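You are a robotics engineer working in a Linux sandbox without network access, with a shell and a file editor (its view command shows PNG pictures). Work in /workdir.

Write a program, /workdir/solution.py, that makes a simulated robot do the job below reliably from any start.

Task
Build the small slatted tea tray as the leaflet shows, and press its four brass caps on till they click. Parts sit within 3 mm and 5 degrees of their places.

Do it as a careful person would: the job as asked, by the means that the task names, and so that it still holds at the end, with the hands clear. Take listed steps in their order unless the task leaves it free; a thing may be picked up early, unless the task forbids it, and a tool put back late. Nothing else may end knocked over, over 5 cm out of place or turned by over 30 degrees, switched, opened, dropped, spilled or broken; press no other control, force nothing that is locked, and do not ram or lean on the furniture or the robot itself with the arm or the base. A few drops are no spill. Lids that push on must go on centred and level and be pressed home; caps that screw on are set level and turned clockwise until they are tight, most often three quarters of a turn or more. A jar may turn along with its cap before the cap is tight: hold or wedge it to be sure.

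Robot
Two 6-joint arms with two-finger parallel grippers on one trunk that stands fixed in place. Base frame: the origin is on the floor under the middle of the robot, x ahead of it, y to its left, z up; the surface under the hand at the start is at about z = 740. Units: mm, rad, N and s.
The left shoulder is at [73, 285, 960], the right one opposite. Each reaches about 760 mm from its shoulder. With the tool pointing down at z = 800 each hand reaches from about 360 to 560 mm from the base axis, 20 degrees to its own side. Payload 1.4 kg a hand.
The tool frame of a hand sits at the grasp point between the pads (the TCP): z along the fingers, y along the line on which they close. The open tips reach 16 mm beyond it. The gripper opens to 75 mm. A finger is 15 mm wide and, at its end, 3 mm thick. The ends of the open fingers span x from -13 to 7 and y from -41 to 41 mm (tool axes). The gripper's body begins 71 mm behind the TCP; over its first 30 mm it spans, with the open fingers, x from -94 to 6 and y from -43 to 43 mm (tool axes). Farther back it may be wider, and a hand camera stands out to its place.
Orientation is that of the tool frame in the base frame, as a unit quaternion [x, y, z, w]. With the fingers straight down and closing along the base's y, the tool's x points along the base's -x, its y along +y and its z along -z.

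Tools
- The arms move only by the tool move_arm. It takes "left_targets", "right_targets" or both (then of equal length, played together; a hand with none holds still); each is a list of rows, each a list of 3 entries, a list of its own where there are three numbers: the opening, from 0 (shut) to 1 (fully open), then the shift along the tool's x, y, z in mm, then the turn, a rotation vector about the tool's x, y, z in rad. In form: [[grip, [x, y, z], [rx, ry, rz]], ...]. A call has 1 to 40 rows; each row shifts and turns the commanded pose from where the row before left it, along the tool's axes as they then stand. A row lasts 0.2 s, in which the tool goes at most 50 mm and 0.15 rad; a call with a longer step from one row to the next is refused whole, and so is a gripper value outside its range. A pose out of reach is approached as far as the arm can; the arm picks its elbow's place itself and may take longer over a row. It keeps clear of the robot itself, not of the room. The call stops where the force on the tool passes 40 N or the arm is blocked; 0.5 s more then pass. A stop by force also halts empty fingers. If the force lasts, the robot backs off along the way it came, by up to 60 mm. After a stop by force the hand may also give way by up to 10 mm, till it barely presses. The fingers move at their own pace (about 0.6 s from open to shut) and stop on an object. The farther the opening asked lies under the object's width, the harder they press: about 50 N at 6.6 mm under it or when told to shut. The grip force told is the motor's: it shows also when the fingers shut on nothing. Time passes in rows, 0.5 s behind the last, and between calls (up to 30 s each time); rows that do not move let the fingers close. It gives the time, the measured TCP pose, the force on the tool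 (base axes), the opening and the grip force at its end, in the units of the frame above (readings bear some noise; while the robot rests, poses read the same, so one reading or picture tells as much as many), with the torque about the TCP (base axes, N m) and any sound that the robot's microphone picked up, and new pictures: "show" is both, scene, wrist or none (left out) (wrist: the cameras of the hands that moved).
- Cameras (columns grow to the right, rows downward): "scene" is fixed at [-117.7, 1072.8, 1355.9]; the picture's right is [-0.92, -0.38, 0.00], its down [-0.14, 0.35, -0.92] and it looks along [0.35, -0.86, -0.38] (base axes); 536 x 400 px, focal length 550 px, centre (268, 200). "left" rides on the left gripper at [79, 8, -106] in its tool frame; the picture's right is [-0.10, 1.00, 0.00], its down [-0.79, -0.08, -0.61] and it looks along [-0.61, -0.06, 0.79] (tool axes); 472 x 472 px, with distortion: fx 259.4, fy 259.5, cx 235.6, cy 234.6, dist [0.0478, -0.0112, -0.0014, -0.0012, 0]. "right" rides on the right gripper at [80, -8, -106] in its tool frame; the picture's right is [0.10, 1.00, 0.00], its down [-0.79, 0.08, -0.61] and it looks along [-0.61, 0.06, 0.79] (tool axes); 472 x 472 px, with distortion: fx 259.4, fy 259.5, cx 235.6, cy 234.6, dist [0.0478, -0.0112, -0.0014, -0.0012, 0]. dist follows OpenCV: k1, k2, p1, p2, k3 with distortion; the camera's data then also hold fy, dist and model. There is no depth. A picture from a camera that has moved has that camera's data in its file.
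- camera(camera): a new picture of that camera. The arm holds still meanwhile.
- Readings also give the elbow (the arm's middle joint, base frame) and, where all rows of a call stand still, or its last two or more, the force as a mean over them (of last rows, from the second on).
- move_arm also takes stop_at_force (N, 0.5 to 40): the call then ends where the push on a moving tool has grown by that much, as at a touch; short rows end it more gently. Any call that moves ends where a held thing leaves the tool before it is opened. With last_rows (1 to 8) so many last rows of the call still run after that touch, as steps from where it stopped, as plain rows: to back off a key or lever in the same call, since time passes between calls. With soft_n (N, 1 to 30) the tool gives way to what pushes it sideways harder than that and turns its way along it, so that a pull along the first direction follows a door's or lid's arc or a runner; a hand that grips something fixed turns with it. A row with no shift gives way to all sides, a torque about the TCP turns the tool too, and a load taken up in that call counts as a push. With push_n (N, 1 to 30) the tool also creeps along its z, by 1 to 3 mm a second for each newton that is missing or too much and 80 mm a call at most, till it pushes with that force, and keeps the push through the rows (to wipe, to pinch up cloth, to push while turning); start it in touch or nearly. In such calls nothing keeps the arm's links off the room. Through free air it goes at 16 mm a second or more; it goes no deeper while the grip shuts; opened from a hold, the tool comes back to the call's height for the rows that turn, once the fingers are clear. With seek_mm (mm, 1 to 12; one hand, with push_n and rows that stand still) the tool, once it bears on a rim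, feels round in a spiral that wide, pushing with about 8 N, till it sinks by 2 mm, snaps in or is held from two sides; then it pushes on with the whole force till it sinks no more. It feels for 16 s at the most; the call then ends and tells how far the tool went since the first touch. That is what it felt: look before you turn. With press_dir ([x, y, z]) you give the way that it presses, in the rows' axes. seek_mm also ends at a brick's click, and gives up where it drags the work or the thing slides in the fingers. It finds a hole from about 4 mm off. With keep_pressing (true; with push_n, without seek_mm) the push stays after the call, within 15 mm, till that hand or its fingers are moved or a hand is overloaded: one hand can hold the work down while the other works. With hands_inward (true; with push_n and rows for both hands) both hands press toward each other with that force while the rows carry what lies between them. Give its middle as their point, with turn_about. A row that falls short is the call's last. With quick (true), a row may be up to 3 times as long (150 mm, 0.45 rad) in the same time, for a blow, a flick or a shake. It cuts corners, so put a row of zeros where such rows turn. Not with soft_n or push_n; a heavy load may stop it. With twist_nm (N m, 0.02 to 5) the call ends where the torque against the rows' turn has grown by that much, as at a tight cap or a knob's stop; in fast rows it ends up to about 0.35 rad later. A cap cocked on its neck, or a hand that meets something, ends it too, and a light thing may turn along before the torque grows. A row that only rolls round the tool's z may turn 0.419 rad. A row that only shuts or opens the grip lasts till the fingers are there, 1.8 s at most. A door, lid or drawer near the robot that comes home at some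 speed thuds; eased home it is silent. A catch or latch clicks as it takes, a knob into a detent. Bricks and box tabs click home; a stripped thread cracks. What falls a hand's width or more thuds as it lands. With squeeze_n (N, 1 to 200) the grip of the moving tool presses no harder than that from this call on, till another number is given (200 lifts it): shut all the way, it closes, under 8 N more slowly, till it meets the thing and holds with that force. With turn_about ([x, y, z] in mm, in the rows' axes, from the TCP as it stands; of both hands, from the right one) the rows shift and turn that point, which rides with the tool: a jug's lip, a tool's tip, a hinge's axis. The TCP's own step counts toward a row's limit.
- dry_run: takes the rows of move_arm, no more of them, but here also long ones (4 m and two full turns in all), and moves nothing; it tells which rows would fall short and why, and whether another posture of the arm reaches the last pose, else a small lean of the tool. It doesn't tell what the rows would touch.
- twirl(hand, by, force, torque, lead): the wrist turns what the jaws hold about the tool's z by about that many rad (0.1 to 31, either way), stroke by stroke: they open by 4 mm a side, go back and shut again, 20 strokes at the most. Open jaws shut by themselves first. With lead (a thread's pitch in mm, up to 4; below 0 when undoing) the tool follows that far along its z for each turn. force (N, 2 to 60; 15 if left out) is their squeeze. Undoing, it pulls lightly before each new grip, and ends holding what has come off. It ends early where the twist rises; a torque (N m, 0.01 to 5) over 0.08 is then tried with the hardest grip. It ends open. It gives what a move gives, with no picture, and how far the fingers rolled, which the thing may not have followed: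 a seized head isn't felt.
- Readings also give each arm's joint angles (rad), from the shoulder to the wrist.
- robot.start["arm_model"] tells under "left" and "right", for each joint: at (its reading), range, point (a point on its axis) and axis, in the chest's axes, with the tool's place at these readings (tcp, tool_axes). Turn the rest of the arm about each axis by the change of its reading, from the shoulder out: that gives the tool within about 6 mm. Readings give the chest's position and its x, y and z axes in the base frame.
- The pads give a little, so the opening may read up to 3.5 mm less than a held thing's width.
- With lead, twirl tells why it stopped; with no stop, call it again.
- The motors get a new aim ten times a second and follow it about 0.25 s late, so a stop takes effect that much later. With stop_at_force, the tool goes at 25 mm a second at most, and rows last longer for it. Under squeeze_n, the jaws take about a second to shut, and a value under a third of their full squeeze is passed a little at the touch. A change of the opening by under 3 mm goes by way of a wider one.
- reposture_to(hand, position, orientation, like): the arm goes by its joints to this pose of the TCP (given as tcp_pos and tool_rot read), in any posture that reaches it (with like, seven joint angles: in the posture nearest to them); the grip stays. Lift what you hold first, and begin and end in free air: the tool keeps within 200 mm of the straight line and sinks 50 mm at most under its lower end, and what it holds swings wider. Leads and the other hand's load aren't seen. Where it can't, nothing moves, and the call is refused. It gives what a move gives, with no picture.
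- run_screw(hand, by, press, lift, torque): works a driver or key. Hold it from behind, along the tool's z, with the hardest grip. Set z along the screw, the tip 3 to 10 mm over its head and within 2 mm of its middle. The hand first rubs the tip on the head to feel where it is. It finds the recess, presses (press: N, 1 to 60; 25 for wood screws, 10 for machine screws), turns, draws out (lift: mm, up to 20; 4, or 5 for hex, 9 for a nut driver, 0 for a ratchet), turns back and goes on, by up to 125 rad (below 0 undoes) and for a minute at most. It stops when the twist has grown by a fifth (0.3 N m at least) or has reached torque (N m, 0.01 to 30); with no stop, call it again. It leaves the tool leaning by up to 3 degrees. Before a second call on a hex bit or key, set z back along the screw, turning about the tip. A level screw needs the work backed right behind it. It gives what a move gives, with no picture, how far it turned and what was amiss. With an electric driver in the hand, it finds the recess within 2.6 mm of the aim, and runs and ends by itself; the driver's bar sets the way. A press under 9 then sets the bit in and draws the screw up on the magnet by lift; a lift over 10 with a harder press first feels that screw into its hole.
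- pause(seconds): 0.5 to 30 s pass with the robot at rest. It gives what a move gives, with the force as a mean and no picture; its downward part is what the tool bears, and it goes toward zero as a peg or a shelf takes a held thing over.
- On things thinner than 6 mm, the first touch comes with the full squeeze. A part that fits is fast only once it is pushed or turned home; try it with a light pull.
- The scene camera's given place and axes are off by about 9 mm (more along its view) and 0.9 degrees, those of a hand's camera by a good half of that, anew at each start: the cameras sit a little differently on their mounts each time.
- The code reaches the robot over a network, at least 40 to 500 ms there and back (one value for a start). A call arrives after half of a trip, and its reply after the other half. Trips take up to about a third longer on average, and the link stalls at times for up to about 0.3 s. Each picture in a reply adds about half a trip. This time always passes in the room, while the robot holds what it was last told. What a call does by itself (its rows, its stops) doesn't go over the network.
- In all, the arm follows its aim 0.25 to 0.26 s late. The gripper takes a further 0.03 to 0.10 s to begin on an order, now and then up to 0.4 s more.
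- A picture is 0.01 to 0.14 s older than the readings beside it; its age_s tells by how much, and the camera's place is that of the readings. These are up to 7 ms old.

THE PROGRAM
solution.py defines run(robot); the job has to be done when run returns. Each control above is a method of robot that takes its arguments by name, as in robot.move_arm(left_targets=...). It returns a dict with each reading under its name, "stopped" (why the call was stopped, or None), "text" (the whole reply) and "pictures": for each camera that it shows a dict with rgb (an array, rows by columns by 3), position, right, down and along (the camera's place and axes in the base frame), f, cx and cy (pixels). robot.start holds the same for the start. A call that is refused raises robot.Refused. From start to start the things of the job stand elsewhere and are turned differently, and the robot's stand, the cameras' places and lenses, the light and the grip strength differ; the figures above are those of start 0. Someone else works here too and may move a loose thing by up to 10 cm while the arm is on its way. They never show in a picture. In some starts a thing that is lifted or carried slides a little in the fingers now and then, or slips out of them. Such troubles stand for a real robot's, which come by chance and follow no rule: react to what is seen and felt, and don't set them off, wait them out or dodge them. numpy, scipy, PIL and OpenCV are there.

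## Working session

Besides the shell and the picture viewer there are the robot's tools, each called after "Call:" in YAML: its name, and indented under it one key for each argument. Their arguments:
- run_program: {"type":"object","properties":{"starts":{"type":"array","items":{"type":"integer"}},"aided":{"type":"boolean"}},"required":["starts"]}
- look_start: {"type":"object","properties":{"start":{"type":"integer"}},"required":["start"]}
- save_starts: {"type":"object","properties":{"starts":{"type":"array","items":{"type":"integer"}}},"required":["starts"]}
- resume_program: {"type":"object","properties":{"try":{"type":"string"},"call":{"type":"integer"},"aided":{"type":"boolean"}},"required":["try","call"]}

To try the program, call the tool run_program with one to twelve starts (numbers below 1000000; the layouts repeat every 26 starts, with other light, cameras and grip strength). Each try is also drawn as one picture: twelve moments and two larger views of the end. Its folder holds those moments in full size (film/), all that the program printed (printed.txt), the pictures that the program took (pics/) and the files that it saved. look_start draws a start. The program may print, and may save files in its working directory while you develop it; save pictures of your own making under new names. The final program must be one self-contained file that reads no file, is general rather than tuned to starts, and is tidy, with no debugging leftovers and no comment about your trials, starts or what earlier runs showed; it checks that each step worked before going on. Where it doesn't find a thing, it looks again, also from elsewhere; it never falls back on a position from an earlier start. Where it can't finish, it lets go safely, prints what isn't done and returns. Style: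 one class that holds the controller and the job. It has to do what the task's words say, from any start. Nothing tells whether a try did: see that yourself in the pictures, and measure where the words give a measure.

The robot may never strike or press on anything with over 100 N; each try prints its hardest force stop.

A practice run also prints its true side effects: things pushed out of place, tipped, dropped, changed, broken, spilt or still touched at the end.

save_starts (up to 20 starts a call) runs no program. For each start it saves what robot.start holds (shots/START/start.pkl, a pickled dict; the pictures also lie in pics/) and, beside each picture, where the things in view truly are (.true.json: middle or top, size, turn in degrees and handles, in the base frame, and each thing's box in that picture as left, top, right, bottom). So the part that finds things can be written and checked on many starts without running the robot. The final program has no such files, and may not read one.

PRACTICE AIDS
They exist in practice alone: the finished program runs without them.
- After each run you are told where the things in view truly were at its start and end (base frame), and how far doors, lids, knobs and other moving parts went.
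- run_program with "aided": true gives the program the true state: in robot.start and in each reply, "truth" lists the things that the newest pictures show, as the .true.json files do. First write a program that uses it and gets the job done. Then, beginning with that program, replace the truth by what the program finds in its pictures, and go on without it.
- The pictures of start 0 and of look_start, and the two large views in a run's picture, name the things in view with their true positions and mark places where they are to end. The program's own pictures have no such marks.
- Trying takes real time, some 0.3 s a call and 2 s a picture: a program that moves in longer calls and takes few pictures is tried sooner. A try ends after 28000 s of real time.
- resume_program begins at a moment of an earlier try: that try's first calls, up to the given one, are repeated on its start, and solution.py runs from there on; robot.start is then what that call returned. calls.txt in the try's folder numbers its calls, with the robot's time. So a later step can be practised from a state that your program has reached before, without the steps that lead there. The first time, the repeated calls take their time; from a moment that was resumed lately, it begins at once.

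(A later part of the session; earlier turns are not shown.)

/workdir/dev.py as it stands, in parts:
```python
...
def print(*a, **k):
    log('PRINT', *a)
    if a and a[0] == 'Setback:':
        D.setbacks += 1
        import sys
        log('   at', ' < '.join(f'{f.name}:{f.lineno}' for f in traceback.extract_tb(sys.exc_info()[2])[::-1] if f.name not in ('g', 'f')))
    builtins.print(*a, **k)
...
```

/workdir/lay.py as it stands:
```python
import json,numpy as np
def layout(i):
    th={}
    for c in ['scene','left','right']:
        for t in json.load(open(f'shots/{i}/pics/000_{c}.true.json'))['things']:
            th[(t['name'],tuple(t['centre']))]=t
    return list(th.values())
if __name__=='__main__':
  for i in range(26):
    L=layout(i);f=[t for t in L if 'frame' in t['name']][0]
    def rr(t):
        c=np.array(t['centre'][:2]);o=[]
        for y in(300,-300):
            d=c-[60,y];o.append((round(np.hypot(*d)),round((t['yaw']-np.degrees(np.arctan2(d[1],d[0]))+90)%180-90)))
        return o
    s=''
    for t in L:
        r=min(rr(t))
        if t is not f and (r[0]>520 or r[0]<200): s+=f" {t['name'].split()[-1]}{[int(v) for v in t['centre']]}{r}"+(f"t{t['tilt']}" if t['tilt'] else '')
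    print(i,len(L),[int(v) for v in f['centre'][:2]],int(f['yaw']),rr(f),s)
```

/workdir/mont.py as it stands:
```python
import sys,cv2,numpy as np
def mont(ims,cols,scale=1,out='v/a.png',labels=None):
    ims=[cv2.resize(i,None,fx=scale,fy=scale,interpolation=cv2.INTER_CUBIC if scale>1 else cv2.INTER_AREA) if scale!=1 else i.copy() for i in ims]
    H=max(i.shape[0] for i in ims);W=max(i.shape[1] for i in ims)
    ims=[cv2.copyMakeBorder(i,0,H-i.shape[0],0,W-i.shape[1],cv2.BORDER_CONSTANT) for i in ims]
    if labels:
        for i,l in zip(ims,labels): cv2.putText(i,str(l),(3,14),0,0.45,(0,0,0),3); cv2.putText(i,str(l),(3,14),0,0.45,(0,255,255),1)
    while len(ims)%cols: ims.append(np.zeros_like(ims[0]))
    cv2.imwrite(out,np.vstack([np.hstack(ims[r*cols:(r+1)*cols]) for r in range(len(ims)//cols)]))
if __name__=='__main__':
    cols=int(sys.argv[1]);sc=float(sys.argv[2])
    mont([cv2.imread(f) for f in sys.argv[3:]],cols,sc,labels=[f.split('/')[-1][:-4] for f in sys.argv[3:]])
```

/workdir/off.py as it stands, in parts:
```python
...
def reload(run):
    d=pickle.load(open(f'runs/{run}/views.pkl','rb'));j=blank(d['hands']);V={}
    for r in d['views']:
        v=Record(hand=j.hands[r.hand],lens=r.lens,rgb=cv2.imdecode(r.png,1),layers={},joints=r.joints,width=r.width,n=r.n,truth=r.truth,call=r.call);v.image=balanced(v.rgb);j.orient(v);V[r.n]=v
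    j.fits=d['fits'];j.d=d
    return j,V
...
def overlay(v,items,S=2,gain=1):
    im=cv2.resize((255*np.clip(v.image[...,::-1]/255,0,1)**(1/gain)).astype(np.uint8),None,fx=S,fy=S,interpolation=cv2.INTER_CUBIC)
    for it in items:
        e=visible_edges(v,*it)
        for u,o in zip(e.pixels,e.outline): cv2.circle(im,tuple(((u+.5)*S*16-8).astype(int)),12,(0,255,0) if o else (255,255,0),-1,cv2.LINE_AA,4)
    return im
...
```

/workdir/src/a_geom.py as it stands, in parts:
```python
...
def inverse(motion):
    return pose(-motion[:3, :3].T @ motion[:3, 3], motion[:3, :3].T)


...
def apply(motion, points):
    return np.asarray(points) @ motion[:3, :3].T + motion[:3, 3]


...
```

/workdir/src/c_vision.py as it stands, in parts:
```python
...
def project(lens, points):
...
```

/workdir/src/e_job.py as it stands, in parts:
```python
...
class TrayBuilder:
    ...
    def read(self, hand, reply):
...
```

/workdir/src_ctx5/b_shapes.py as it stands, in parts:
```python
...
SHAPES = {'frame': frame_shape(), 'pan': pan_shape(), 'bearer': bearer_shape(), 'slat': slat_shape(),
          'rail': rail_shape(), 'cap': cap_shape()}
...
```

```bash
cd /workdir && for r in 8 22; do echo == $r; awk '/IDENTIFY/{f=1} f' runs/025_start$r/log.txt | grep "IDENT\|GRASP\|loose cap\|closed\|picked\|INSERT\|enter\|heard\|held cap" | awk '/held cap/{c++; if(c>2) next} /GRASP/{c=0} {print}' | sed 's/mer [0-9.]* sup [0-9.]* col [0-9.]* n [0-9]* //' | cut -c1-135 | sed -n "$([ $r = 8 ] && echo 24 || echo 1),\$p"; done
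```

```text
== 8
[389 1117s] GRASP cap left cost 0.0 direct True at [282.8 -67.3 738.5] tool [-0.7  0.7 18.7] lean -6.0 side 0.0
[391 1133s]   v154 loose cap moved [ 2.8 -4.4 -0.3] [-0.1 -0.2 -0. ] sd [0.6 0.7 1.7] | err [ 0.6 -4.7 -1.8] 
[394 1139s]   v155 loose cap moved [ 0.4 -0.2  0.5] [-0.1  0.   0. ] sd [0.5 0.5 1. ] | err [ 1.1 -4.9 -1.2] 
[399 1148s]   closed 14.5 hold [ 0.4 -1.4  0.6] [ -5.2   0.2 -44.7]
[400 1150s]   v156 held cap moved [ 0.1 -0.   0.4] [ 0.   0.1 -0. ] sd [0.8 0.3 0.9] | err [ 1.5 -4.1  0.2] 
[400 1150s]   picked True tips 3.0
[400 1150s] INSERT cap [107.  52.  58.] q [-0.82, 0.37, 2.02, 0.75, -0.15, -1.64]
[401 1155s]   v157 held cap moved [ 0.  -0.1 -0.1] [-0.   0.1 -0. ] sd [0.9 0.2 1. ] | err [-4.1 -3.4 -2.7] 
[406 1168s]   enter cap #0 shift [ 0.2 -1.9] depth 2.9 F [-0.  1.  6.]
[414 1187s]   enter cap #1 shift [-0.1 -1.1] depth 3.2 F [-1.  1.  6.]
[423 1208s]   enter cap #2 shift [ 1.5 -0.7] depth 3.8 F [-1.  0.  5.]
[432 1229s]   enter cap #3 shift [-1.7 -0.4] depth 3.8 F [-0.  0.  5.]
[441 1249s]   enter cap #4 shift [-0.1  0.4] depth 4.0 F [-0. -1.  5.]
[451 1272s]   enter cap #5 shift [ 0.  -0.5] depth 4.1 F [ 0. -1.  6.]
[461 1295s]   enter cap #6 shift [ 3.9 -0.7] depth 5.4 F [-1. -0.  2.]
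[463 1297s] TEXT heard: snap
[466 1304s] GRASP cap right cost 0.0 direct True at [ 345.1 -258.2  747.6] tool [ 0.   0.  18.3] lean 0.0 side 0.0
[468 1315s]   v166 loose cap moved [ 3.3 -2.  -0.6] [-0.1 -0.2 -0. ] sd [0.7 0.2 1.7] | err [ 2.4 -3.1 -0.9] 
[470 1318s]   v167 loose cap moved [ 1.1  0.4 -1.5] [-0.1  0.1  0. ] sd [0.6 0.2 1.1] | err [ 3.5 -2.7 -2.4] 
[474 1326s]   closed 14.7 hold [ 0.1 -0.1  0.2] [-0.4  0.3 -0. ]
[475 1328s]   v168 held cap moved [0.  0.2 0.7] [ 0.1  0.1 -0. ] sd [0.7 0.3 1. ] | err [ 3.8 -3.9 -0.8] 
[475 1328s]   picked True tips 3.0
[475 1328s] INSERT cap [-107.   52.   58.] q [0.41, 0.62, 1.64, 0.85, -0.03, -1.64]
[476 1332s]   v169 held cap moved [-0.   0.1  0. ] [0. 0. 0.] sd [0.7 0.2 1. ] | err [ 1.2 -3.4 -1.9] 
[481 1346s]   enter cap #0 shift [ 1.7 -1.6] depth 6.4 F [1. 0. 2.]
[482 1346s] TEXT heard: snap
[490 1377s] IDENTIFY cap [ 437.6 -404.7  740.8] -0.0 | err [ 3.4 -2.   0.8]
[490 1377s] GRASP cap right cost 0.4 direct True at [ 437.6 -404.7  740.8] tool [ 0.9  0.  17.7] lean 6.0 side 0.0
[491 1385s]   v177 loose cap moved [ 0.  -2.5 -2.7] [ 1.4 -0.9 -0. ] sd [0.7 0.2 2.8] | err [ 3.4 -4.5 -2. ] 
[493 1389s]   v178 loose cap moved [0.7 1.  1.3] [-1.9 -1.5  0. ] sd [0.6 0.2 2.1] | err [ 3.8 -3.4 -0.5] 
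[497 1396s]   closed 14.9 hold [-0.9  0.4 -0.8] [2.2 3.9 0.3]
[498 1398s]   v179 held cap moved [0.2 0.1 0.6] [0.  0.1 0. ] sd [0.5 0.2 1.2] | err [ 3.9 -3.6  1.4] 
[498 1398s]   picked True tips 4.2
[498 1398s] INSERT cap [-107.  -52.   58.] q [0.4, 0.97, 1.05, 1.07, 0.13, -1.9]
[499 1402s]   v180 held cap moved [  9.3   0.6 -11.7] [  0.2 -20.1  -0. ] sd [0.3 0.4 5.8] | err [  2.   -8.5 -14.4] 
[504 1414s]   v182 loose cap moved [-7.8 -3.4 -2.6] [ 0.1 -0.2  0. ] sd [0.5 0.4 3.3] | err [ 0.9 -5.2 -2.6] 
[504 1414s] GRASP cap right cost 0.4 direct True at [ 465.9 -177.2  745.4] tool [ 0.9  0.2 17.7] lean 6.0 side 0.0
[505 1417s]   v183 loose cap moved [-2.  -0.  -0.8] [ 0.1 -0.4 -0. ] sd [0.6 0.3 1.9] | err [ 1.2 -3.2 -3.4] 
[507 1420s]   v184 loose cap moved [ 0.6  0.2 -0.5] [ 0.1 -0.1 -0. ] sd [0.5 0.3 1.3] | err [ 1.3 -3.8 -3.9] 
[512 1430s]   closed 14.4 hold [ 1.5  0.1 -2. ] [-1.8  0.9 14.9]
[513 1432s]   v185 held cap moved [0.7 0.3 0.9] [ 0.1 -0.4 -0. ] sd [0.6 0.3 1.2] | err [ 1.3 -3.9 -2.2] 
[513 1432s]   picked True tips 5.4
[513 1432s] INSERT cap [-107.  -52.   58.] q [0.41, 1.04, 0.9, 1.16, 0.09, -1.64]
[514 1436s]   v186 held cap moved [ 0.2  0.1 -0.2] [ 0.  -0.2  0. ] sd [0.6 0.2 1.2] | err [ 1.1 -2.  -2.5] 
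[521 1455s]   enter cap #0 shift [ 1.3 -1.2] depth 8.8 F [ 1. -1.  1.]
[524 1458s] TEXT heard: snap
[526 1464s] GRASP cap right cost 0.8 direct True at [ 333.6 -410.6  741.1] tool [-2.8  0.  19.1] lean -18.0 side 0.0
[527 1470s]   v189 loose cap moved [ 1.2 -1.6 -1.7] [-0.3 -0.3 -0. ] sd [1.  0.2 1.4] | err [ 4.7 -5.1 -0.6] 
[530 1476s]   v190 loose cap moved [0.9 0.3 0.1] [-0.2  0.2  0. ] sd [0.8 0.1 0.9] | err [ 5.7 -4.8 -0.6] 
[534 1483s]   closed 14.8 hold [-1.5  0.   0.7] [ 0.1 -0.6 -0. ]
[535 1485s]   v191 held cap moved [1.1 0.2 0.2] [ 0.1 -0.2  0. ] sd [1.1 0.2 0.8] | err [ 7.4 -4.9  0.5] 
[535 1485s]   picked True tips 3.5
[535 1485s] INSERT cap [107. -52.  58.] q [0.94, 1.04, 0.85, 0.89, -0.06, -0.09]
[536 1491s]   v192 held cap moved [-0.3  0.1  0.3] [0. 0. 0.] sd [1.  0.2 0.7] | err [ 1.3  2.4 -0.8] 
[543 1509s]   enter cap #0 shift [1.1 2. ] depth 2.4 F [2. 4. 6.]
[552 1530s]   enter cap #1 shift [0.2 0.7] depth 2.6 F [-0.  0.  5.]
[562 1553s]   enter cap #2 shift [2.4 0.7] depth 4.4 F [-2. -4.  2.]
[563 1553s] TEXT heard: snap
[615 1772s] IDENTIFY fallen cap [ 448.1 -110.1  741.9] -120.0 | err [ 27.1  -0.1 -55.1]
[615 1772s] GRASP fallen cap right cost 23.4 direct True at [ 448.1 -110.1  741.9] tool [ 7.3 18.8 22.9] lean -23.0 side 48.0
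== 22
[54 181s] IDENTIFY cap [385.5  12.7 738.3] 0.0 | err [ 0.4  0.6 -1.7]
[54 181s] GRASP cap left cost 3.6 direct False at [385.5  12.7 738.3] tool [-0.8 -0.5 17.7] lean 6.0 side 0.0
[55 195s]   v43 loose cap moved [-3.1 -2.3 -3.9] [0.8 2.4 0. ] sd [0.7 0.5 2.8] | err [-2.4 -1.8 -5.7] 
[57 198s]   v44 loose cap moved [-0.2  0.6  2.6] [-0.3  1.1  0. ] sd [0.5 0.3 1.7] | err [-2.4 -1.2 -3. ] 
[61 204s]   closed 14.6 hold [ 2.9  0.9 -0.8] [  18.8   -0.1 -148.8]
[62 206s]   v45 held cap moved [ 0.5 -0.2  0.3] [-0.1 -0.3  0. ] sd [0.5 0.2 1.3] | err [-3.  -0.9 -1.2] 
[62 206s]   picked True tips 5.0
[63 212s]   v46 held cap moved [ 0.1 -0.   0. ] [-0. -0. -0.] sd [0.5 0.2 1.2] | err [-1.2  1.3 -1.8] 
[67 218s]   v47 loose cap moved [-1.6  2.  -0.9] [ 0.3 -0.3  0. ] sd [0.5 0.2 1.8] | err [-1.5  1.6 -0.9] 
[67 218s] GRASP frame right cost 0.0 direct None at [489.5   5.2 740. ] tool [-30.   70.   44.3] lean 0.0 side 0.0
[75 238s]   closed 11.9 hold [0.6 0.8 0.4] [ 0.5  0.6 -0.2]
[79 249s] GRASP pan right cost 0.1 direct True at [ 566.4 -350.1  749. ] tool [ 0.   0.  22.3] lean 0.0 side 0.0
[89 271s]   closed 11.2 hold [ 0.2 -0.   0.1] [-0.3  0.5  0. ]
[90 273s]   picked True tips 7.3
[90 273s] INSERT pan [0.  0.  7.5] q [0.82, 0.89, 1.22, 1.02, 0.0, 0.68]
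[96 288s]   enter pan #0 shift [ 0.2 -2.2] depth 13.9 F [1. 0. 1.]
[99 293s] GRASP bearer left cost 0.0 direct True at [543.5 371.6 745.4] tool [ 0.   0.  19.3] lean 0.0 side 0.0
[109 318s]   closed 9.0 hold [-0.1 -0.   1.4] [-0.3  0.5  0.1]
[110 319s]   picked True tips 1.6
[110 319s] INSERT bearer [60.  0. 23.] q [-0.59, 0.8, 1.4, 0.92, -0.01, 0.52]
[116 337s]   enter bearer #0 shift [0.1 1. ] depth 3.9 F [ 2. -1.  6.]
[121 351s]   enter bearer #1 shift [-1.   1.2] depth 2.8 F [ 2. -2.  6.]
[128 369s]   enter bearer #2 shift [0.4 1.2] depth 2.7 F [-2.  3.  6.]
[134 385s]   enter bearer #3 shift [1.3 2.1] depth 14.5 F [-3.  2.  0.]
[137 389s] GRASP bearer left cost 2.3 direct True at [684.5 343.1 745. ] tool [-25.5   1.6  20.3] lean -30.0 side -8.0
[145 404s]   closed 9.1 hold [ 2.8 -1.3  0.7] [-6.9 -2.9  4.2]
[146 406s]   picked True tips 3.2
[146 406s] INSERT bearer [-60.   0.  23.] q [-1.0, 0.66, 1.71, 0.38, 0.45, 0.83]
[154 428s]   enter bearer #0 shift [-2.4 -2. ] depth 13.4 F [-0.  2.  0.]
[157 433s] GRASP slat left cost 0.0 direct True at [310.6 305.  746.7] tool [-25.9   0.   21.7] lean -6.0 side 0.0
[163 444s]   closed 12.7 hold [-0.4  0.3  1. ] [0.8 1.6 0.1]
[164 446s]   picked True tips 2.3
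[164 446s] INSERT slat [  0.  -52.5  32. ] q [-0.69, 0.96, 1.1, 1.02, -0.13, -0.94]
[170 464s]   enter slat #0 shift [-0.9  0.1] depth 13.7 F [-5.  3.  4.]
[173 467s] GRASP slat left cost 0.0 direct True at [399.  270.9 746.5] tool [-25.    0.   21.3] lean 0.0 side 0.0
[179 482s]   closed 12.7 hold [-0.9  0.4  1.7] [0.7 1.9 0.6]
[180 483s]   picked True tips 1.6
[180 483s] INSERT slat [ 0.  52.5 32. ] q [-0.86, 0.72, 1.55, 0.87, -0.04, -0.78]
[188 505s]   enter slat #0 shift [-1.2  0.9] depth 12.8 F [-3.  4.  3.]
[191 509s] GRASP slat left cost 0.0 direct True at [355.8 270.9 746.5] tool [-25.    0.   21.3] lean 0.0 side 0.0
[197 523s]   closed 13.0 hold [-1.3  0.3  0.8] [1.  2.1 0.2]
[198 525s]   picked True tips 3.2
[198 525s] INSERT slat [  0.  -31.5  32. ] q [-0.73, 1.01, 1.02, 1.14, -0.05, -0.9]
[204 542s]   enter slat #0 shift [-1.2 -1. ] depth 13.7 F [-4.  3.  2.]
[207 547s] GRASP slat left cost 0.5 direct True at [585.6 256.8 745.9] tool [-25.    1.6  22. ] lean 0.0 side -8.0
[213 561s]   closed 13.2 hold [-1.1 -1.5  1. ] [-8.4  1.9 -0.1]
[214 562s]   picked True tips 3.3
[214 562s] INSERT slat [ 0.  31.5 32. ] q [-0.84, 0.74, 1.51, 0.87, -0.01, -0.81]
[220 580s]   enter slat #0 shift [-0.3  1.2] depth 15.3 F [-3.  2.  2.]
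[223 584s] GRASP slat left cost 1.6 direct True at [577.7  22.  743.9] tool [28.7  1.7 22.8] lean -24.0 side 8.0
[244 658s] GRASP slat left cost 0.2 direct True at [483.9 237.5 746. ] tool [-25.9   0.   21.7] lean -6.0 side 0.0
[252 685s]   closed 12.9 hold [-0.4  0.1  2.5] [ 0.4  1.4 -0. ]
[253 686s]   picked True tips 2.0
[253 686s] INSERT slat [  0.  -10.5  32. ] q [-0.73, 0.82, 1.36, 0.89, -0.13, -0.91]
[259 705s]   enter slat #0 shift [-0.7 -0.1] depth 13.5 F [-4.  2.  3.]
[262 708s] GRASP slat left cost 2.1 direct True at [625.6 170.2 747.4] tool [25.9  3.4 22.9] lean -6.0 side 16.0
[271 724s] PRINT Setback: the fingers closed to 0.0 mm on the slat
[291 794s] GRASP slat left cost 3.3 direct True at [649.1 169.5 739.1] tool [42.8  3.5 23.3] lean -17.0 side 16.0
[299 823s]   closed 13.0 hold [-0.7  3.8 -0.1] [15.4  1.9 -4.7]
[300 824s]   picked True tips 5.4
[300 824s] INSERT slat [ 0.  10.5 32. ] q [-0.65, 0.62, 1.71, 0.63, -0.33, -0.97]
[307 842s]   enter slat #0 shift [-0.9  2.3] depth 15.5 F [ 1. -1.  4.]
[310 845s] GRASP rail right cost 0.9 direct True at [ 433.9 -263.2  747.1] tool [-2.8  0.  18.1] lean -18.0 side 0.0
[318 865s]   closed 22.8 hold [ 0.5 -0.1  1.3] [-0.4 -1.3  0.3]
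[319 867s]   picked True tips 1.7
[319 867s] INSERT rail [107.   0.  46.] q [0.9, 1.03, 0.87, 1.04, -0.26, -0.97]
[327 887s]   enter rail #0 shift [-1.1 -1. ] depth 15.8 F [-5. -8.  1.]
[330 892s] GRASP rail right cost 0.2 direct True at [ 379.5 -262.7  746.8] tool [ 0.   0.  17.3] lean 0.0 side 0.0
[338 907s]   closed 22.7 hold [ 0.1 -0.1  0.2] [-0.5 -0.6  0.1]
[339 909s]   picked True tips 3.2
[339 909s] INSERT rail [-107.    0.   46.] q [0.47, 0.61, 1.64, 0.87, 0.02, -0.54]
[345 925s]   enter rail #0 shift [ 0.5 -0.5] depth 13.9 F [1. 0. 2.]
[353 952s] IDENTIFY cap [439.2 219.6 747.1] -0.0 | err [-1.8  2.5 -0.9]
[353 952s] GRASP cap left cost 0.0 direct True at [439.2 219.6 747.1] tool [ 0.   0.  18.3] lean 0.0 side 0.0
[354 960s]   v163 loose cap moved [ 2.  -2.  -1.7] [ 0.3 -0.6  0. ] sd [0.7 0.2 1.8] | err [ 0.1  0.5 -2.7] 
[356 963s]   v164 loose cap moved [ 0.6 -0.2 -0.4] [ 0.1 -0.1  0. ] sd [0.5 0.2 1.2] | err [ 0.7  0.2 -3. ] 
[361 971s]   closed 14.7 hold [ 1.  -0.2  0.3] [-1.1  0.6 -0. ]
[362 973s]   v165 held cap moved [-0.3 -0.2  1.1] [-0.1  0.2 -0. ] sd [0.7 0.2 1.1] | err [ 0.1  0.3 -0.9] 
[362 973s]   picked True tips 2.5
[362 973s] INSERT cap [107.  52.  58.] q [-0.46, 0.51, 1.82, 0.85, -0.04, 1.17]
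[363 975s]   v166 held cap moved [-0.6 -0.1  0.7] [-0.   0.2  0. ] sd [0.7 0.2 1.1] | err [ 0.5  0.6 -1.9] 
[368 988s]   enter cap #0 shift [0.3 0.6] depth 8.2 F [-1.  0.  1.]
[377 1007s]   enter cap #1 shift [-0.   0.2] depth 6.8 F [-2.  1.  2.]
[386 1026s]   enter cap #2 shift [ 1.3 -0.1] depth 4.6 F [-2.  0.  3.]
[395 1044s]   enter cap #3 shift [-0.2  0.3] depth 7.6 F [-1.  0.  0.]
[404 1062s]   enter cap #4 shift [0.7 0.5] depth 6.6 F [ 1. -0.  1.]
[408 1067s] TEXT heard: snap
[415 1094s] IDENTIFY cap [ 503.2 -205.   746.1] -0.0 | err [ 0.4  1.  -1.9]
[415 1094s] GRASP cap right cost 0.0 direct True at [ 503.2 -205.   746.1] tool [ 0.   0.  18.3] lean 0.0 side 0.0
[416 1102s]   v177 loose cap moved [ 0.9 -1.8  0.2] [ 0.  -0.2 -0. ] sd [0.6 0.4 1.8] | err [ 1.2 -0.8 -1.7] 
[418 1105s]   v178 loose cap moved [ 0.5  0.7 -0.4] [-0.  -0.2 -0. ] sd [0.5 0.4 1.2] | err [ 1.7 -0.1 -2.1] 
[423 1113s]   closed 14.8 hold [0.7 0.2 0.5] [-0.7 -0.6 30. ]
[424 1114s]   v179 held cap moved [0.2 0.3 0.6] [ 0.1 -0.1  0. ] sd [0.7 0.3 1.1] | err [ 1.3 -0.1 -0.8] 
[424 1114s]   picked True tips 2.8
[424 1114s] INSERT cap [-107.   52.   58.] q [0.51, 0.34, 2.07, 0.72, 0.01, -1.64]
[425 1119s]   v180 held cap moved [ 0.1  0.1 -0. ] [ 0.  -0.6  0. ] sd [1.1 0.5 1.9] | err [ 0.6 -1.5 -2.7] 
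[430 1132s]   enter cap #0 shift [ 1.2 -1.2] depth 6.3 F [1. 0. 3.]
[432 1134s] TEXT heard: snap
[442 1169s] IDENTIFY cap [ 326.6 -413.3  740.6] -0.0 | err [ 0.6 -3.2  0.6]
[442 1169s] GRASP cap right cost 0.0 direct True at [ 326.6 -413.3  740.6] tool [ 0.   0.  18.3] lean 0.0 side 0.0
[443 1177s]   v190 loose cap moved [ 2.1 -1.  -4.4] [ 1.1 -0.6  0. ] sd [0.9 0.3 2.6] | err [ 2.6 -4.4 -3.9] 
[445 1180s]   v191 loose cap moved [0.2 0.5 2.4] [-0.2 -0.3  0. ] sd [0.6 0.2 1.3] | err [ 2.7 -3.8 -1.4] 
[450 1188s]   closed 14.7 hold [-0.  -0.2 -0.3] [-0.9  0.2 -0. ]
[451 1190s]   v192 held cap moved [-0.6  0.3  1.5] [ 0.2  0.5 -0. ] sd [0.7 0.3 1.1] | err [ 1.8 -3.3  0.4] 
[451 1190s]   picked True tips 2.7
[451 1190s] INSERT cap [-107.  -52.   58.] q [0.37, 0.59, 1.68, 0.85, -0.0, -1.76]
[452 1194s]   v193 held cap moved [ 0.1  0.3 -0. ] [ 0.  -1.2 -0. ] sd [0.8 0.3 1.7] | err [ 1.1 -2.6 -3.2] 
[459 1210s]   enter cap #0 shift [ 1.8 -0.9] depth 4.9 F [ 1. -1.  1.]
[467 1226s]   enter cap #1 shift [ 1.1 -0.2] depth 6.6 F [ 1. -0.  1.]
[475 1243s]   enter cap #2 shift [ 2.  -1.1] depth 7.7 F [-2. -0.  1.]
[485 1263s]   enter cap #3 shift [-2.2  0.6] depth 1.1 F [0. 0. 4.]
[494 1281s]   enter cap #4 shift [-1.   2.1] depth 0.8 F [ 1. -0.  5.]
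[504 1302s]   enter cap #5 shift [ 1.  -0.3] depth 6.9 F [0. 1. 2.]
[514 1322s]   enter cap #6 shift [ 2.2 -0.2] depth 7.1 F [-0. -1.  0.]
[523 1340s]   enter cap #7 shift [-3.3  0.4] depth 1.2 F [-0. -0.  6.]
[534 1358s]   v203 loose cap moved [-0.4 -0.2 -2.1] [-0.4 -1.  -0. ] sd [0.6 0.2 1.7] | err [ 0.2 -3.6 -2.1] 
[559 1457s] IDENTIFY cap [ 366.4 -471.3  743.5] -0.0 | err [-1.5 -1.2  3.5]
[563 1480s] IDENTIFY cap [ 381.7 -178.9  746.3] 0.0 | err [-1.3  0.3 -1.7]
[563 1480s] GRASP cap right cost 0.0 direct True at [ 381.7 -178.9  746.3] tool [-0.8  0.5 18.7] lean -6.0 side 0.0
[564 1490s]   v230 loose cap moved [ 1.9 -2.1 -0.9] [-0.2 -0.2  0. ] sd [0.8 0.3 1.7] | err [ 0.6 -1.9 -2.6] 
[566 1493s]   v231 loose cap moved [0.9 0.2 0. ] [ 0.2 -0.3  0. ] sd [0.6 0.2 1.1] | err [ 1.5 -1.7 -2.6] 
[569 1497s]   closed 14.7 hold [-0.5 -0.1  0.2] [ -2.6   0.1 -29.9]
[570 1499s]   v232 held cap moved [-0.   0.3  0.9] [0.1 0.2 0. ] sd [0.7 0.3 1. ] | err [ 1.8 -1.8 -1. ] 
[570 1499s]   picked True tips 2.9
[570 1499s] INSERT cap [-107.  -52.   58.] q [0.41, 0.64, 1.59, 0.91, -0.09, -1.54]
[571 1502s]   v233 held cap moved [-0.   0.1 -0. ] [ 0. -0. -0.] sd [0.7 0.2 1. ] | err [ 1.3 -2.1 -1.6] 
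[576 1513s]   enter cap #0 shift [ 1.8 -0.6] depth 6.4 F [1. 2. 2.]
[577 1513s] TEXT heard: snap
[581 1522s] GRASP cap right cost 0.9 direct True at [ 366.4 -471.3  743.5] tool [-3.7  0.  19.1] lean -24.0 side 0.0
[582 1527s]   v237 loose cap moved [ 3.4 -2.5 -2.3] [-0.  -0.3 -0. ] sd [1.  0.2 1.3] | err [ 1.8 -3.7  1.2] 
[585 1532s]   v238 loose cap moved [ 1.   0.3 -0.2] [-0.   0.2 -0. ] sd [0.8 0.2 0.8] | err [ 2.8 -3.5  1. ] 
[588 1536s]   closed 14.8 hold [ 0.9 -0.   0.2] [-0.  -1.1  0. ]
[589 1538s]   v239 held cap moved [0.3 0.3 0.2] [0.1 0.3 0. ] sd [1.2 0.3 0.8] | err [ 3.3 -4.3  3. ] 
[589 1538s]   picked True tips 3.3
[589 1538s] INSERT cap [107. -52.  58.] q [0.81, 0.97, 1.03, 0.69, -0.05, -0.11]
[590 1543s]   v240 held cap moved [ 0.3  0.1 -0.2] [ 0.   0.1 -0. ] sd [1.1 0.2 0.7] | err [ 1.8  2.9 -0.5] 
[596 1551s] TEXT heard: snap
[596 1557s]   enter cap #0 shift [3.1 1.2] depth 9.1 F [3. 2. 2.]
```

```bash
cd /workdir && cat off.py; grep -h "shows [a-z]* mer" runs/025_start{8,22}/log.txt | sed 's/sd \[[^]]*\]//' | cut -c1-150
```

```text
# offline helpers: exec this, then job,V=reload('011_start2')
import glob,pickle,time,sys
for f in sorted(glob.glob('src/[a-e]_*.py')): exec(open(f).read())
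from mont import mont
from lay import layout
np.set_printoptions(precision=2,suppress=True,linewidth=190)
def blank(hands):
    j=TrayBuilder.__new__(TrayBuilder);j.random=np.random.default_rng(0);j.hands=hands;j.seats=make_seats();j.parts=[];j.misses=[];j.troubles=0;j.lane=None;j.heights=None
    for h in hands: h.held=None
    return j
def reload(run):
    d=pickle.load(open(f'runs/{run}/views.pkl','rb'));j=blank(d['hands']);V={}
    for r in d['views']:
        v=Record(hand=j.hands[r.hand],lens=r.lens,rgb=cv2.imdecode(r.png,1),layers={},joints=r.joints,width=r.width,n=r.n,truth=r.truth,call=r.call);v.image=balanced(v.rgb);j.orient(v);V[r.n]=v
    j.fits=d['fits'];j.d=d
    return j,V
def truepose(t): return flat_pose(*t['centre'],np.radians(t['yaw']))@pose((0,0,-t['size'][2]/2))
def trueframe(s): return make_thing("frame",truepose([t for t in layout(s%26) if 'frame' in t['name']][0]))
def landpic(g):
    im=np.stack([g.boards*120+g.table*60,g.layers['green']*120+g.layers['tan']*255,np.minimum(g.rise,200)+g.layers['red']*200+g.other*50],-1)
    return np.ascontiguousarray(np.clip(im,0,255).astype(np.uint8).transpose(1,0,2)[::-1,::-1])
def overlay(v,items,S=2,gain=1):
    im=cv2.resize((255*np.clip(v.image[...,::-1]/255,0,1)**(1/gain)).astype(np.uint8),None,fx=S,fy=S,interpolation=cv2.INTER_CUBIC)
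    for it in items:
        e=visible_edges(v,*it)
        for u,o in zip(e.pixels,e.outline): cv2.circle(im,tuple(((u+.5)*S*16-8).astype(int)),12,(0,255,0) if o else (255,255,0),-1,cv2.LINE_AA,4)
    return im
def rectify(v,T,o,ex,ey,w,h,s=6,grid=5,gain=1):
    gx,gy=np.meshgrid((np.arange(int(w*s))+.5)/s,(np.arange(int(h*s))+.5)/s)
    P=np.array(o,float)+gx[...,None]*np.array(ex)+gy[...,None]*np.array(ey)
    u=project(v.lens,apply(T,P)).astype(np.float32)
    im=cv2.remap(v.image[...,::-1].copy(),u[...,0],u[...,1],cv2.INTER_CUBIC)
    im=(255*np.clip(im/255.,0,1)**(1/gain)).astype(np.uint8)
    if grid:
        for x in np.arange(0,w,grid):
            for y in np.arange(0,h,grid): cv2.circle(im,(int(x*s),int(y*s)),1,(0,255,0),-1)
    return im
[72 232s]   v44 shows pan mer 0.93 sup 0.89 col 0.95 n 21 moved [ 0.2 -0.4  0.1] [ 0.2  0.  -0. ]  | err [ 0.8 -1.5  2. ] 
[97 304s]   v51 shows bearer mer 0.96 sup 0.94 col 0.94 n 126 moved [-0.3 -0.3  1. ] [ 0.  -0.1 -0. ]  | err [-1.6 -0.8  2. ] 
[116 354s]   v57 shows bearer mer 0.92 sup 0.87 col 0.99 n 92 moved [-0.6 -0.2  0. ] [-0.3 -0.3 -0. ]  | err [-1.2 -1.4  2.8] 
[134 402s]   v63 shows slat mer 1.00 sup 1.00 col 1.00 n 95 moved [ 0.2  0.9 -0.5] [-0.3  0.2  0.1]  | err [0.1 1.1 1.7] 
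[152 447s]   v69 shows slat mer 1.00 sup 1.00 col 1.00 n 91 moved [ 0.2 -0.6 -0.7] [0.2 0.2 0. ]  | err [-1.  -0.9  2. ] 
[169 489s]   v75 shows slat mer 0.99 sup 0.98 col 1.00 n 91 moved [ 0.4 -0.1 -1.5] [2.5 0.  0.1]  | err [ 0.2 -0.3  4.5] 
[187 534s]   v81 shows slat mer 1.00 sup 1.00 col 1.00 n 88 moved [ 0.2  0.4 -0.7] [-0.1  0.3  0. ]  | err [-0.3 -0.4  3.2] 
[206 583s]   v87 shows slat mer 1.00 sup 0.99 col 1.00 n 90 moved [ 0.4  0.4 -0.1] [ 0.4 -0.1 -0.1]  | err [-0.3  1.3  2.3] 
[225 630s]   v93 shows slat mer 1.00 sup 1.00 col 1.00 n 93 moved [ 0.4 -0.  -0.5] [0.  0.1 0.1]  | err [-0.7  0.1  1.6] 
[245 681s]   v99 shows rail mer 0.88 sup 0.85 col 0.85 n 92 moved [-1.7 -0.5  0.1] [-0.  -0.9  0. ]  | err [0.8 0.8 2.1] 
[262 722s]   v105 shows rail mer 0.87 sup 0.82 col 0.87 n 92 moved [-0.2  1.7 -1.1] [-0.4 -0.1 -0.2]  | err [ 2.6 -1.7  2.5] 
[466 1304s]   v165 shows cap mer 0.89 sup 0.83 col 0.68 n 12 moved [-0.   0.2  0.3] [-0. -0.  0.]  | err [-1.7 -1.4  0.7] 
[485 1353s]   v171 shows cap mer 0.67 sup 0.50 col 0.68 n 12 moved [-0.1  0.4  0.1] [-0. -0.  0.]  | err [ 1.2 -3.   1.2] BAD
[486 1357s]   v172 shows cap mer 0.99 sup 1.00 col 0.53 n 11 moved [-0.2  0.9  0.4] [-0.1 -0.  -0. ]  | err [-0.1 -0.7  1.1] 
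[526 1464s]   v188 shows cap mer 0.79 sup 0.69 col 0.68 n 13 moved [-0.2  0.1  0.1] [ 0.1 -0.   0. ]  | err [ 1.7 -3.   0.7] 
[566 1560s]   v196 shows cap mer 0.88 sup 0.81 col 0.56 n 14 moved [ 0.1 -0.4  0.6] [ 0.  0. -0.]  | err [-1.7  0.7  1.9] 
[567 1565s]   v197 shows cap mer 0.00 sup 0.00 col 0.00 n 0 moved [-0.  0. -0.] [0. 0. 0.]  | err [-1.7 -1.3  0.4] BAD
[567 1565s]   v197 shows cap mer 0.90 sup 1.00 col 0.39 n 9 moved [-0.2  0.9  0.1] [-0.1 -0.  -0. ]  | err [-0.6  0.   0.5] 
[567 1565s]   v197 shows cap mer 0.80 sup 0.94 col 0.29 n 8 moved [-0.6  0.8  0.4] [-0.1 -0.  -0. ]  | err [-0.7 -0.1  0.6] 
[567 1565s]   v197 shows cap mer 0.00 sup 0.00 col 0.00 n 0 moved [-0. -0.  0.] [0. 0. 0.]  | err [-2.1 -0.1  0.2] BAD
[568 1569s]   v198 shows cap mer 0.00 sup 0.00 col 0.00 n 0 moved [-0.  0. -0.] [0. 0. 0.]  | err [-0.8 -2.7 -0.8] BAD
[568 1569s]   v198 shows cap mer 0.00 sup 0.00 col 0.00 n 0 moved [-0. -0. -0.] [0. 0. 0.]  | err [-1.3 -1.4 -0.7] BAD
[569 1574s]   v199 shows cap mer 0.52 sup 0.30 col 0.53 n 5 moved [ 0.2  0.9 -0. ] [-0.2  0.   0. ]  | err [-1.8 -2.   1. ] BAD
[569 1574s]   v199 shows cap mer 0.92 sup 0.88 col 0.60 n 13 moved [ 0.  -0.3  0.3] [ 0.1 -0.  -0. ]  | err [-1.3  0.1  0.9] 
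[570 1580s]   v200 shows cap mer 0.63 sup 0.64 col 0.34 n 11 moved [-0.1  0.1 -0.5] [ 0. -0.  0.]  | err [-1.  -2.1  0.3] BAD
[571 1585s]   v201 shows cap mer 0.00 sup 0.00 col 0.00 n 0 moved [ 0.  0. -0.] [0. 0. 0.]  | err [-1.3 -1.7  0. ] BAD
[99 293s]   v56 shows pan mer 0.88 sup 0.83 col 1.00 n 21 moved [-0.3 -0.  -0.3] [ 0. -0. -0.]  | err [-0.8 -1.3  2.2] 
[137 389s]   v65 shows bearer mer 0.96 sup 0.93 col 0.90 n 135 moved [ 0.4  0.4 -0.3] [-0.1  0.   0. ]  | err [-2.6 -1.4  1. ] 
[157 433s]   v71 shows bearer mer 0.92 sup 0.88 col 0.91 n 121 moved [-0.1 -0.2  0.3] [ 0.  -0.  -0.1]  | err [-2.3 -2.2  2.3] 
[173 467s]   v77 shows slat mer 1.00 sup 1.00 col 1.00 n 86 moved [ 0.   0.6 -0.2] [-0.3  0.1  0.3]  | err [-0.2  0.5  1.5] 
[191 509s]   v83 shows slat mer 1.00 sup 1.00 col 1.00 n 85 moved [ 0.8  0.6 -0.9] [-0.3  0.2 -0.3]  | err [-1.3 -0.7  2.8] 
[207 547s]   v89 shows slat mer 1.00 sup 1.00 col 1.00 n 99 moved [ 0.2  0.4 -0.6] [2.3 0.4 0.1]  | err [-1.2  0.5  2.8] 
[223 584s]   v95 shows slat mer 1.00 sup 1.00 col 1.00 n 88 moved [ 0.1  0.2 -0.6] [-0.1  0.2  0.1]  | err [-1.7 -0.   2.4] 
[262 708s]   v120 shows slat mer 1.00 sup 1.00 col 1.00 n 92 moved [ 0.1  0.3 -0.1] [ 0.5 -0.1 -0.1]  | err [-0.6 -1.   2.2] 
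[310 845s]   v146 shows slat mer 1.00 sup 1.00 col 1.00 n 82 moved [-0.1 -0.1  0.5] [0.8 0.4 0.2]  | err [-1.7 -2.2  2.4] 
[330 892s]   v152 shows rail mer 0.89 sup 0.85 col 0.88 n 79 moved [-0.2 -2.1 -0.4] [ 0.4 -0.5 -0.4]  | err [-0.3  0.   2.4] 
[348 929s]   v158 shows rail mer 0.93 sup 0.94 col 0.81 n 91 moved [ 0.2  1.2 -1.3] [-0.5  0.   0.1]  | err [ 0.  -2.2  2.9] 
[410 1072s]   v172 shows cap mer 0.77 sup 0.65 col 0.58 n 13 moved [ 0.2  0.7 -0.3] [-0.1  0.  -0. ]  | err [-3.5 -0.4  1.4] 
[435 1140s]   v182 shows cap mer 0.73 sup 0.67 col 0.46 n 15 moved [ 0.   0.8 -0.5] [-0.1 -0.  -0. ]  | err [-1.5  0.3  2.9] BAD
[436 1143s]   v183 shows cap mer 0.73 sup 0.60 col 0.54 n 9 moved [-0.3  0.5  0.1] [-0.1 -0.   0. ]  | err [-0.1 -1.1  1.2] BAD
[437 1147s]   v184 shows cap mer 0.60 sup 0.59 col 0.33 n 17 moved [-0.1 -0.3 -0.1] [ 0.1  0.  -0. ]  | err [ 0.4 -0.4  2.6] BAD
[438 1150s]   v185 shows cap mer 0.82 sup 0.88 col 0.39 n 16 moved [ 0.1 -0.  -0.4] [-0.  0.  0.]  | err [ 0.3 -0.3  0.6] 
[580 1519s]   v235 shows cap mer 0.70 sup 0.55 col 0.57 n 14 moved [-0.2  0.5 -0.1] [-0.1 -0.   0. ]  | err [ 0.2 -2.5 -0. ] BAD
[581 1522s]   v236 shows cap mer 0.90 sup 1.00 col 0.39 n 11 moved [-0.5  0.3  0.1] [-0. -0. -0.]  | err [-0.1  0.7 -0.5] 
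[600 1563s]   v242 shows cap mer 0.95 sup 0.93 col 0.64 n 14 moved [0.4 0.  0.3] [-0.  0.  0.]  | err [-0.2  0.7  2. ] 
[601 1567s]   v243 shows cap mer 0.00 sup 0.00 col 0.00 n 0 moved [ 0. -0. -0.] [0. 0. 0.]  | err [ 1.2  1.3 -1.2] BAD
[601 1567s]   v243 shows cap mer 0.85 sup 0.84 col 0.47 n 14 moved [-0.6  0.4  0.1] [-0. -0. -0.]  | err [-1.2  1.2  1.3] 
[601 1567s]   v243 shows cap mer 0.65 sup 0.80 col 0.19 n 8 moved [ 0.1  0.  -0.2] [ 0.  0. -0.]  | err [-1.5  1.1  0.3] BAD
[601 1567s]   v243 shows cap mer 0.70 sup 0.94 col 0.12 n 10 moved [ 0.4  0.6 -1.6] [-0.1  0.  -0. ]  | err [-0.1  1.1 -3.5] BAD
[602 1571s]   v244 shows cap mer 0.00 sup 0.00 col 0.00 n 0 moved [ 0. -0. -0.] [0. 0. 0.]  | err [-0.  -0.4 -0.6] BAD
[602 1571s]   v244 shows cap mer 0.95 sup 0.92 col 0.58 n 12 moved [-0.4  0.3 -0.3] [-0.  0. -0.]  | err [ 0.3  0.1 -0.4] 
[602 1571s]   v244 shows cap mer 0.97 sup 1.00 col 0.50 n 11 moved [0.6 0.4 0.6] [-0.1  0.   0. ]  | err [-0.9  1.1 -1.1] 
[603 1575s]   v245 shows cap mer 0.69 sup 0.53 col 0.67 n 12 moved [0.2 0.4 0.2] [-0.1  0.   0. ]  | err [-1.3 -0.9  3.2] BAD
[604 1581s]   v246 shows cap mer 0.00 sup 0.00 col 0.00 n 0 moved [-0.  0. -0.] [0. 0. 0.]  | err [ 0.9 -0.3 -0.1] BAD
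[605 1585s]   v247 shows cap mer 0.83 sup 0.88 col 0.39 n 7 moved [-0.3 -0.1 -0.8] [ 0. -0.  0.]  | err [-1.4  0.  -1.1] 
```

```bash
cd /workdir && cat > t28.py <<'EOF'
exec(open('off.py').read())
ims=[];lab=[]
for run in ('025_start8','025_start22'):
    j,V=reload(run)
    for f in j.fits:
        if f.who=='shows' and f.kind=='cap' and f.merit>0:
            v=V[f.n];T=inverse(v.camera)@f.before
            c=project(v.lens,apply(T,Z*7));S=7;R=int(14*259/T[2,3])+4
            im=overlay(v,[(SHAPES['cap'],T)],S);x,y=(c*S).astype(int);im=cv2.copyMakeBorder(im,300,300,300,300,0)
            ims.append(cv2.resize(im[y+300-R*S:y+300+R*S,x+300-R*S:x+300+R*S],(250,250),interpolation=cv2.INTER_AREA));lab.append(f'{f.n} {f.merit:.2f}')
mont(ims[:24],6,labels=lab)
EOF
python3 t28.py
```

```text
(no output)
```

View /workdir/v/a.png

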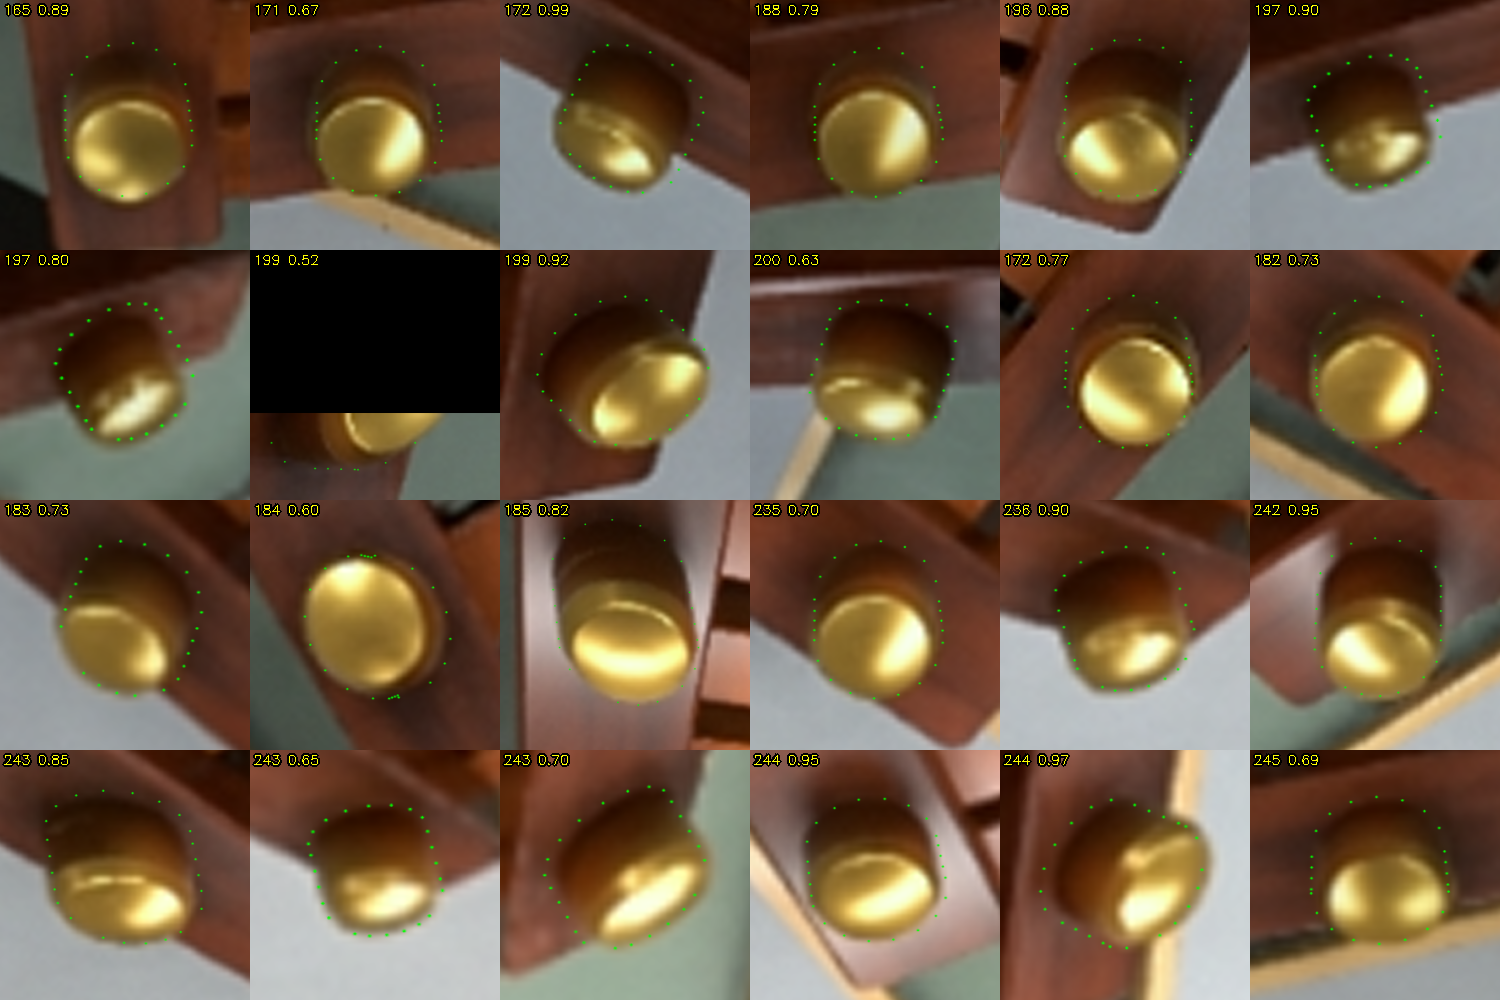

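```bash
cd /workdir && cat > t29.py <<'EOF'
exec(open('off.py').read())
ims=[];lab=[]
for run in ('025_start8','025_start22'):
    j,V=reload(run);k={}
    for f in j.fits:
        if f.kind=='cap' and f.merit>0 and f.who in('identify','observe_held'):
            k[f.who]=k.get(f.who,0)+1
            if k[f.who]%(5 if f.who=='identify' else 6)!=1: continue
            v=V[f.n];T=inverse(v.camera)@f.place
            c=project(v.lens,apply(T,Z*7));S=7;R=int(13*259/T[2,3])+3
            im=overlay(v,[(SHAPES['cap'],T)],S);x,y=(c*S).astype(int);im=cv2.copyMakeBorder(im,300,300,300,300,0)
            ims.append(cv2.resize(im[y+300-R*S:y+300+R*S,x+300-R*S:x+300+R*S],(250,250),interpolation=cv2.INTER_AREA));lab.append(f'{f.n} {f.merit:.2f}')
print(len(ims));mont(ims[:24],6,labels=lab)
EOF
python3 t29.py
```

```text
21
```

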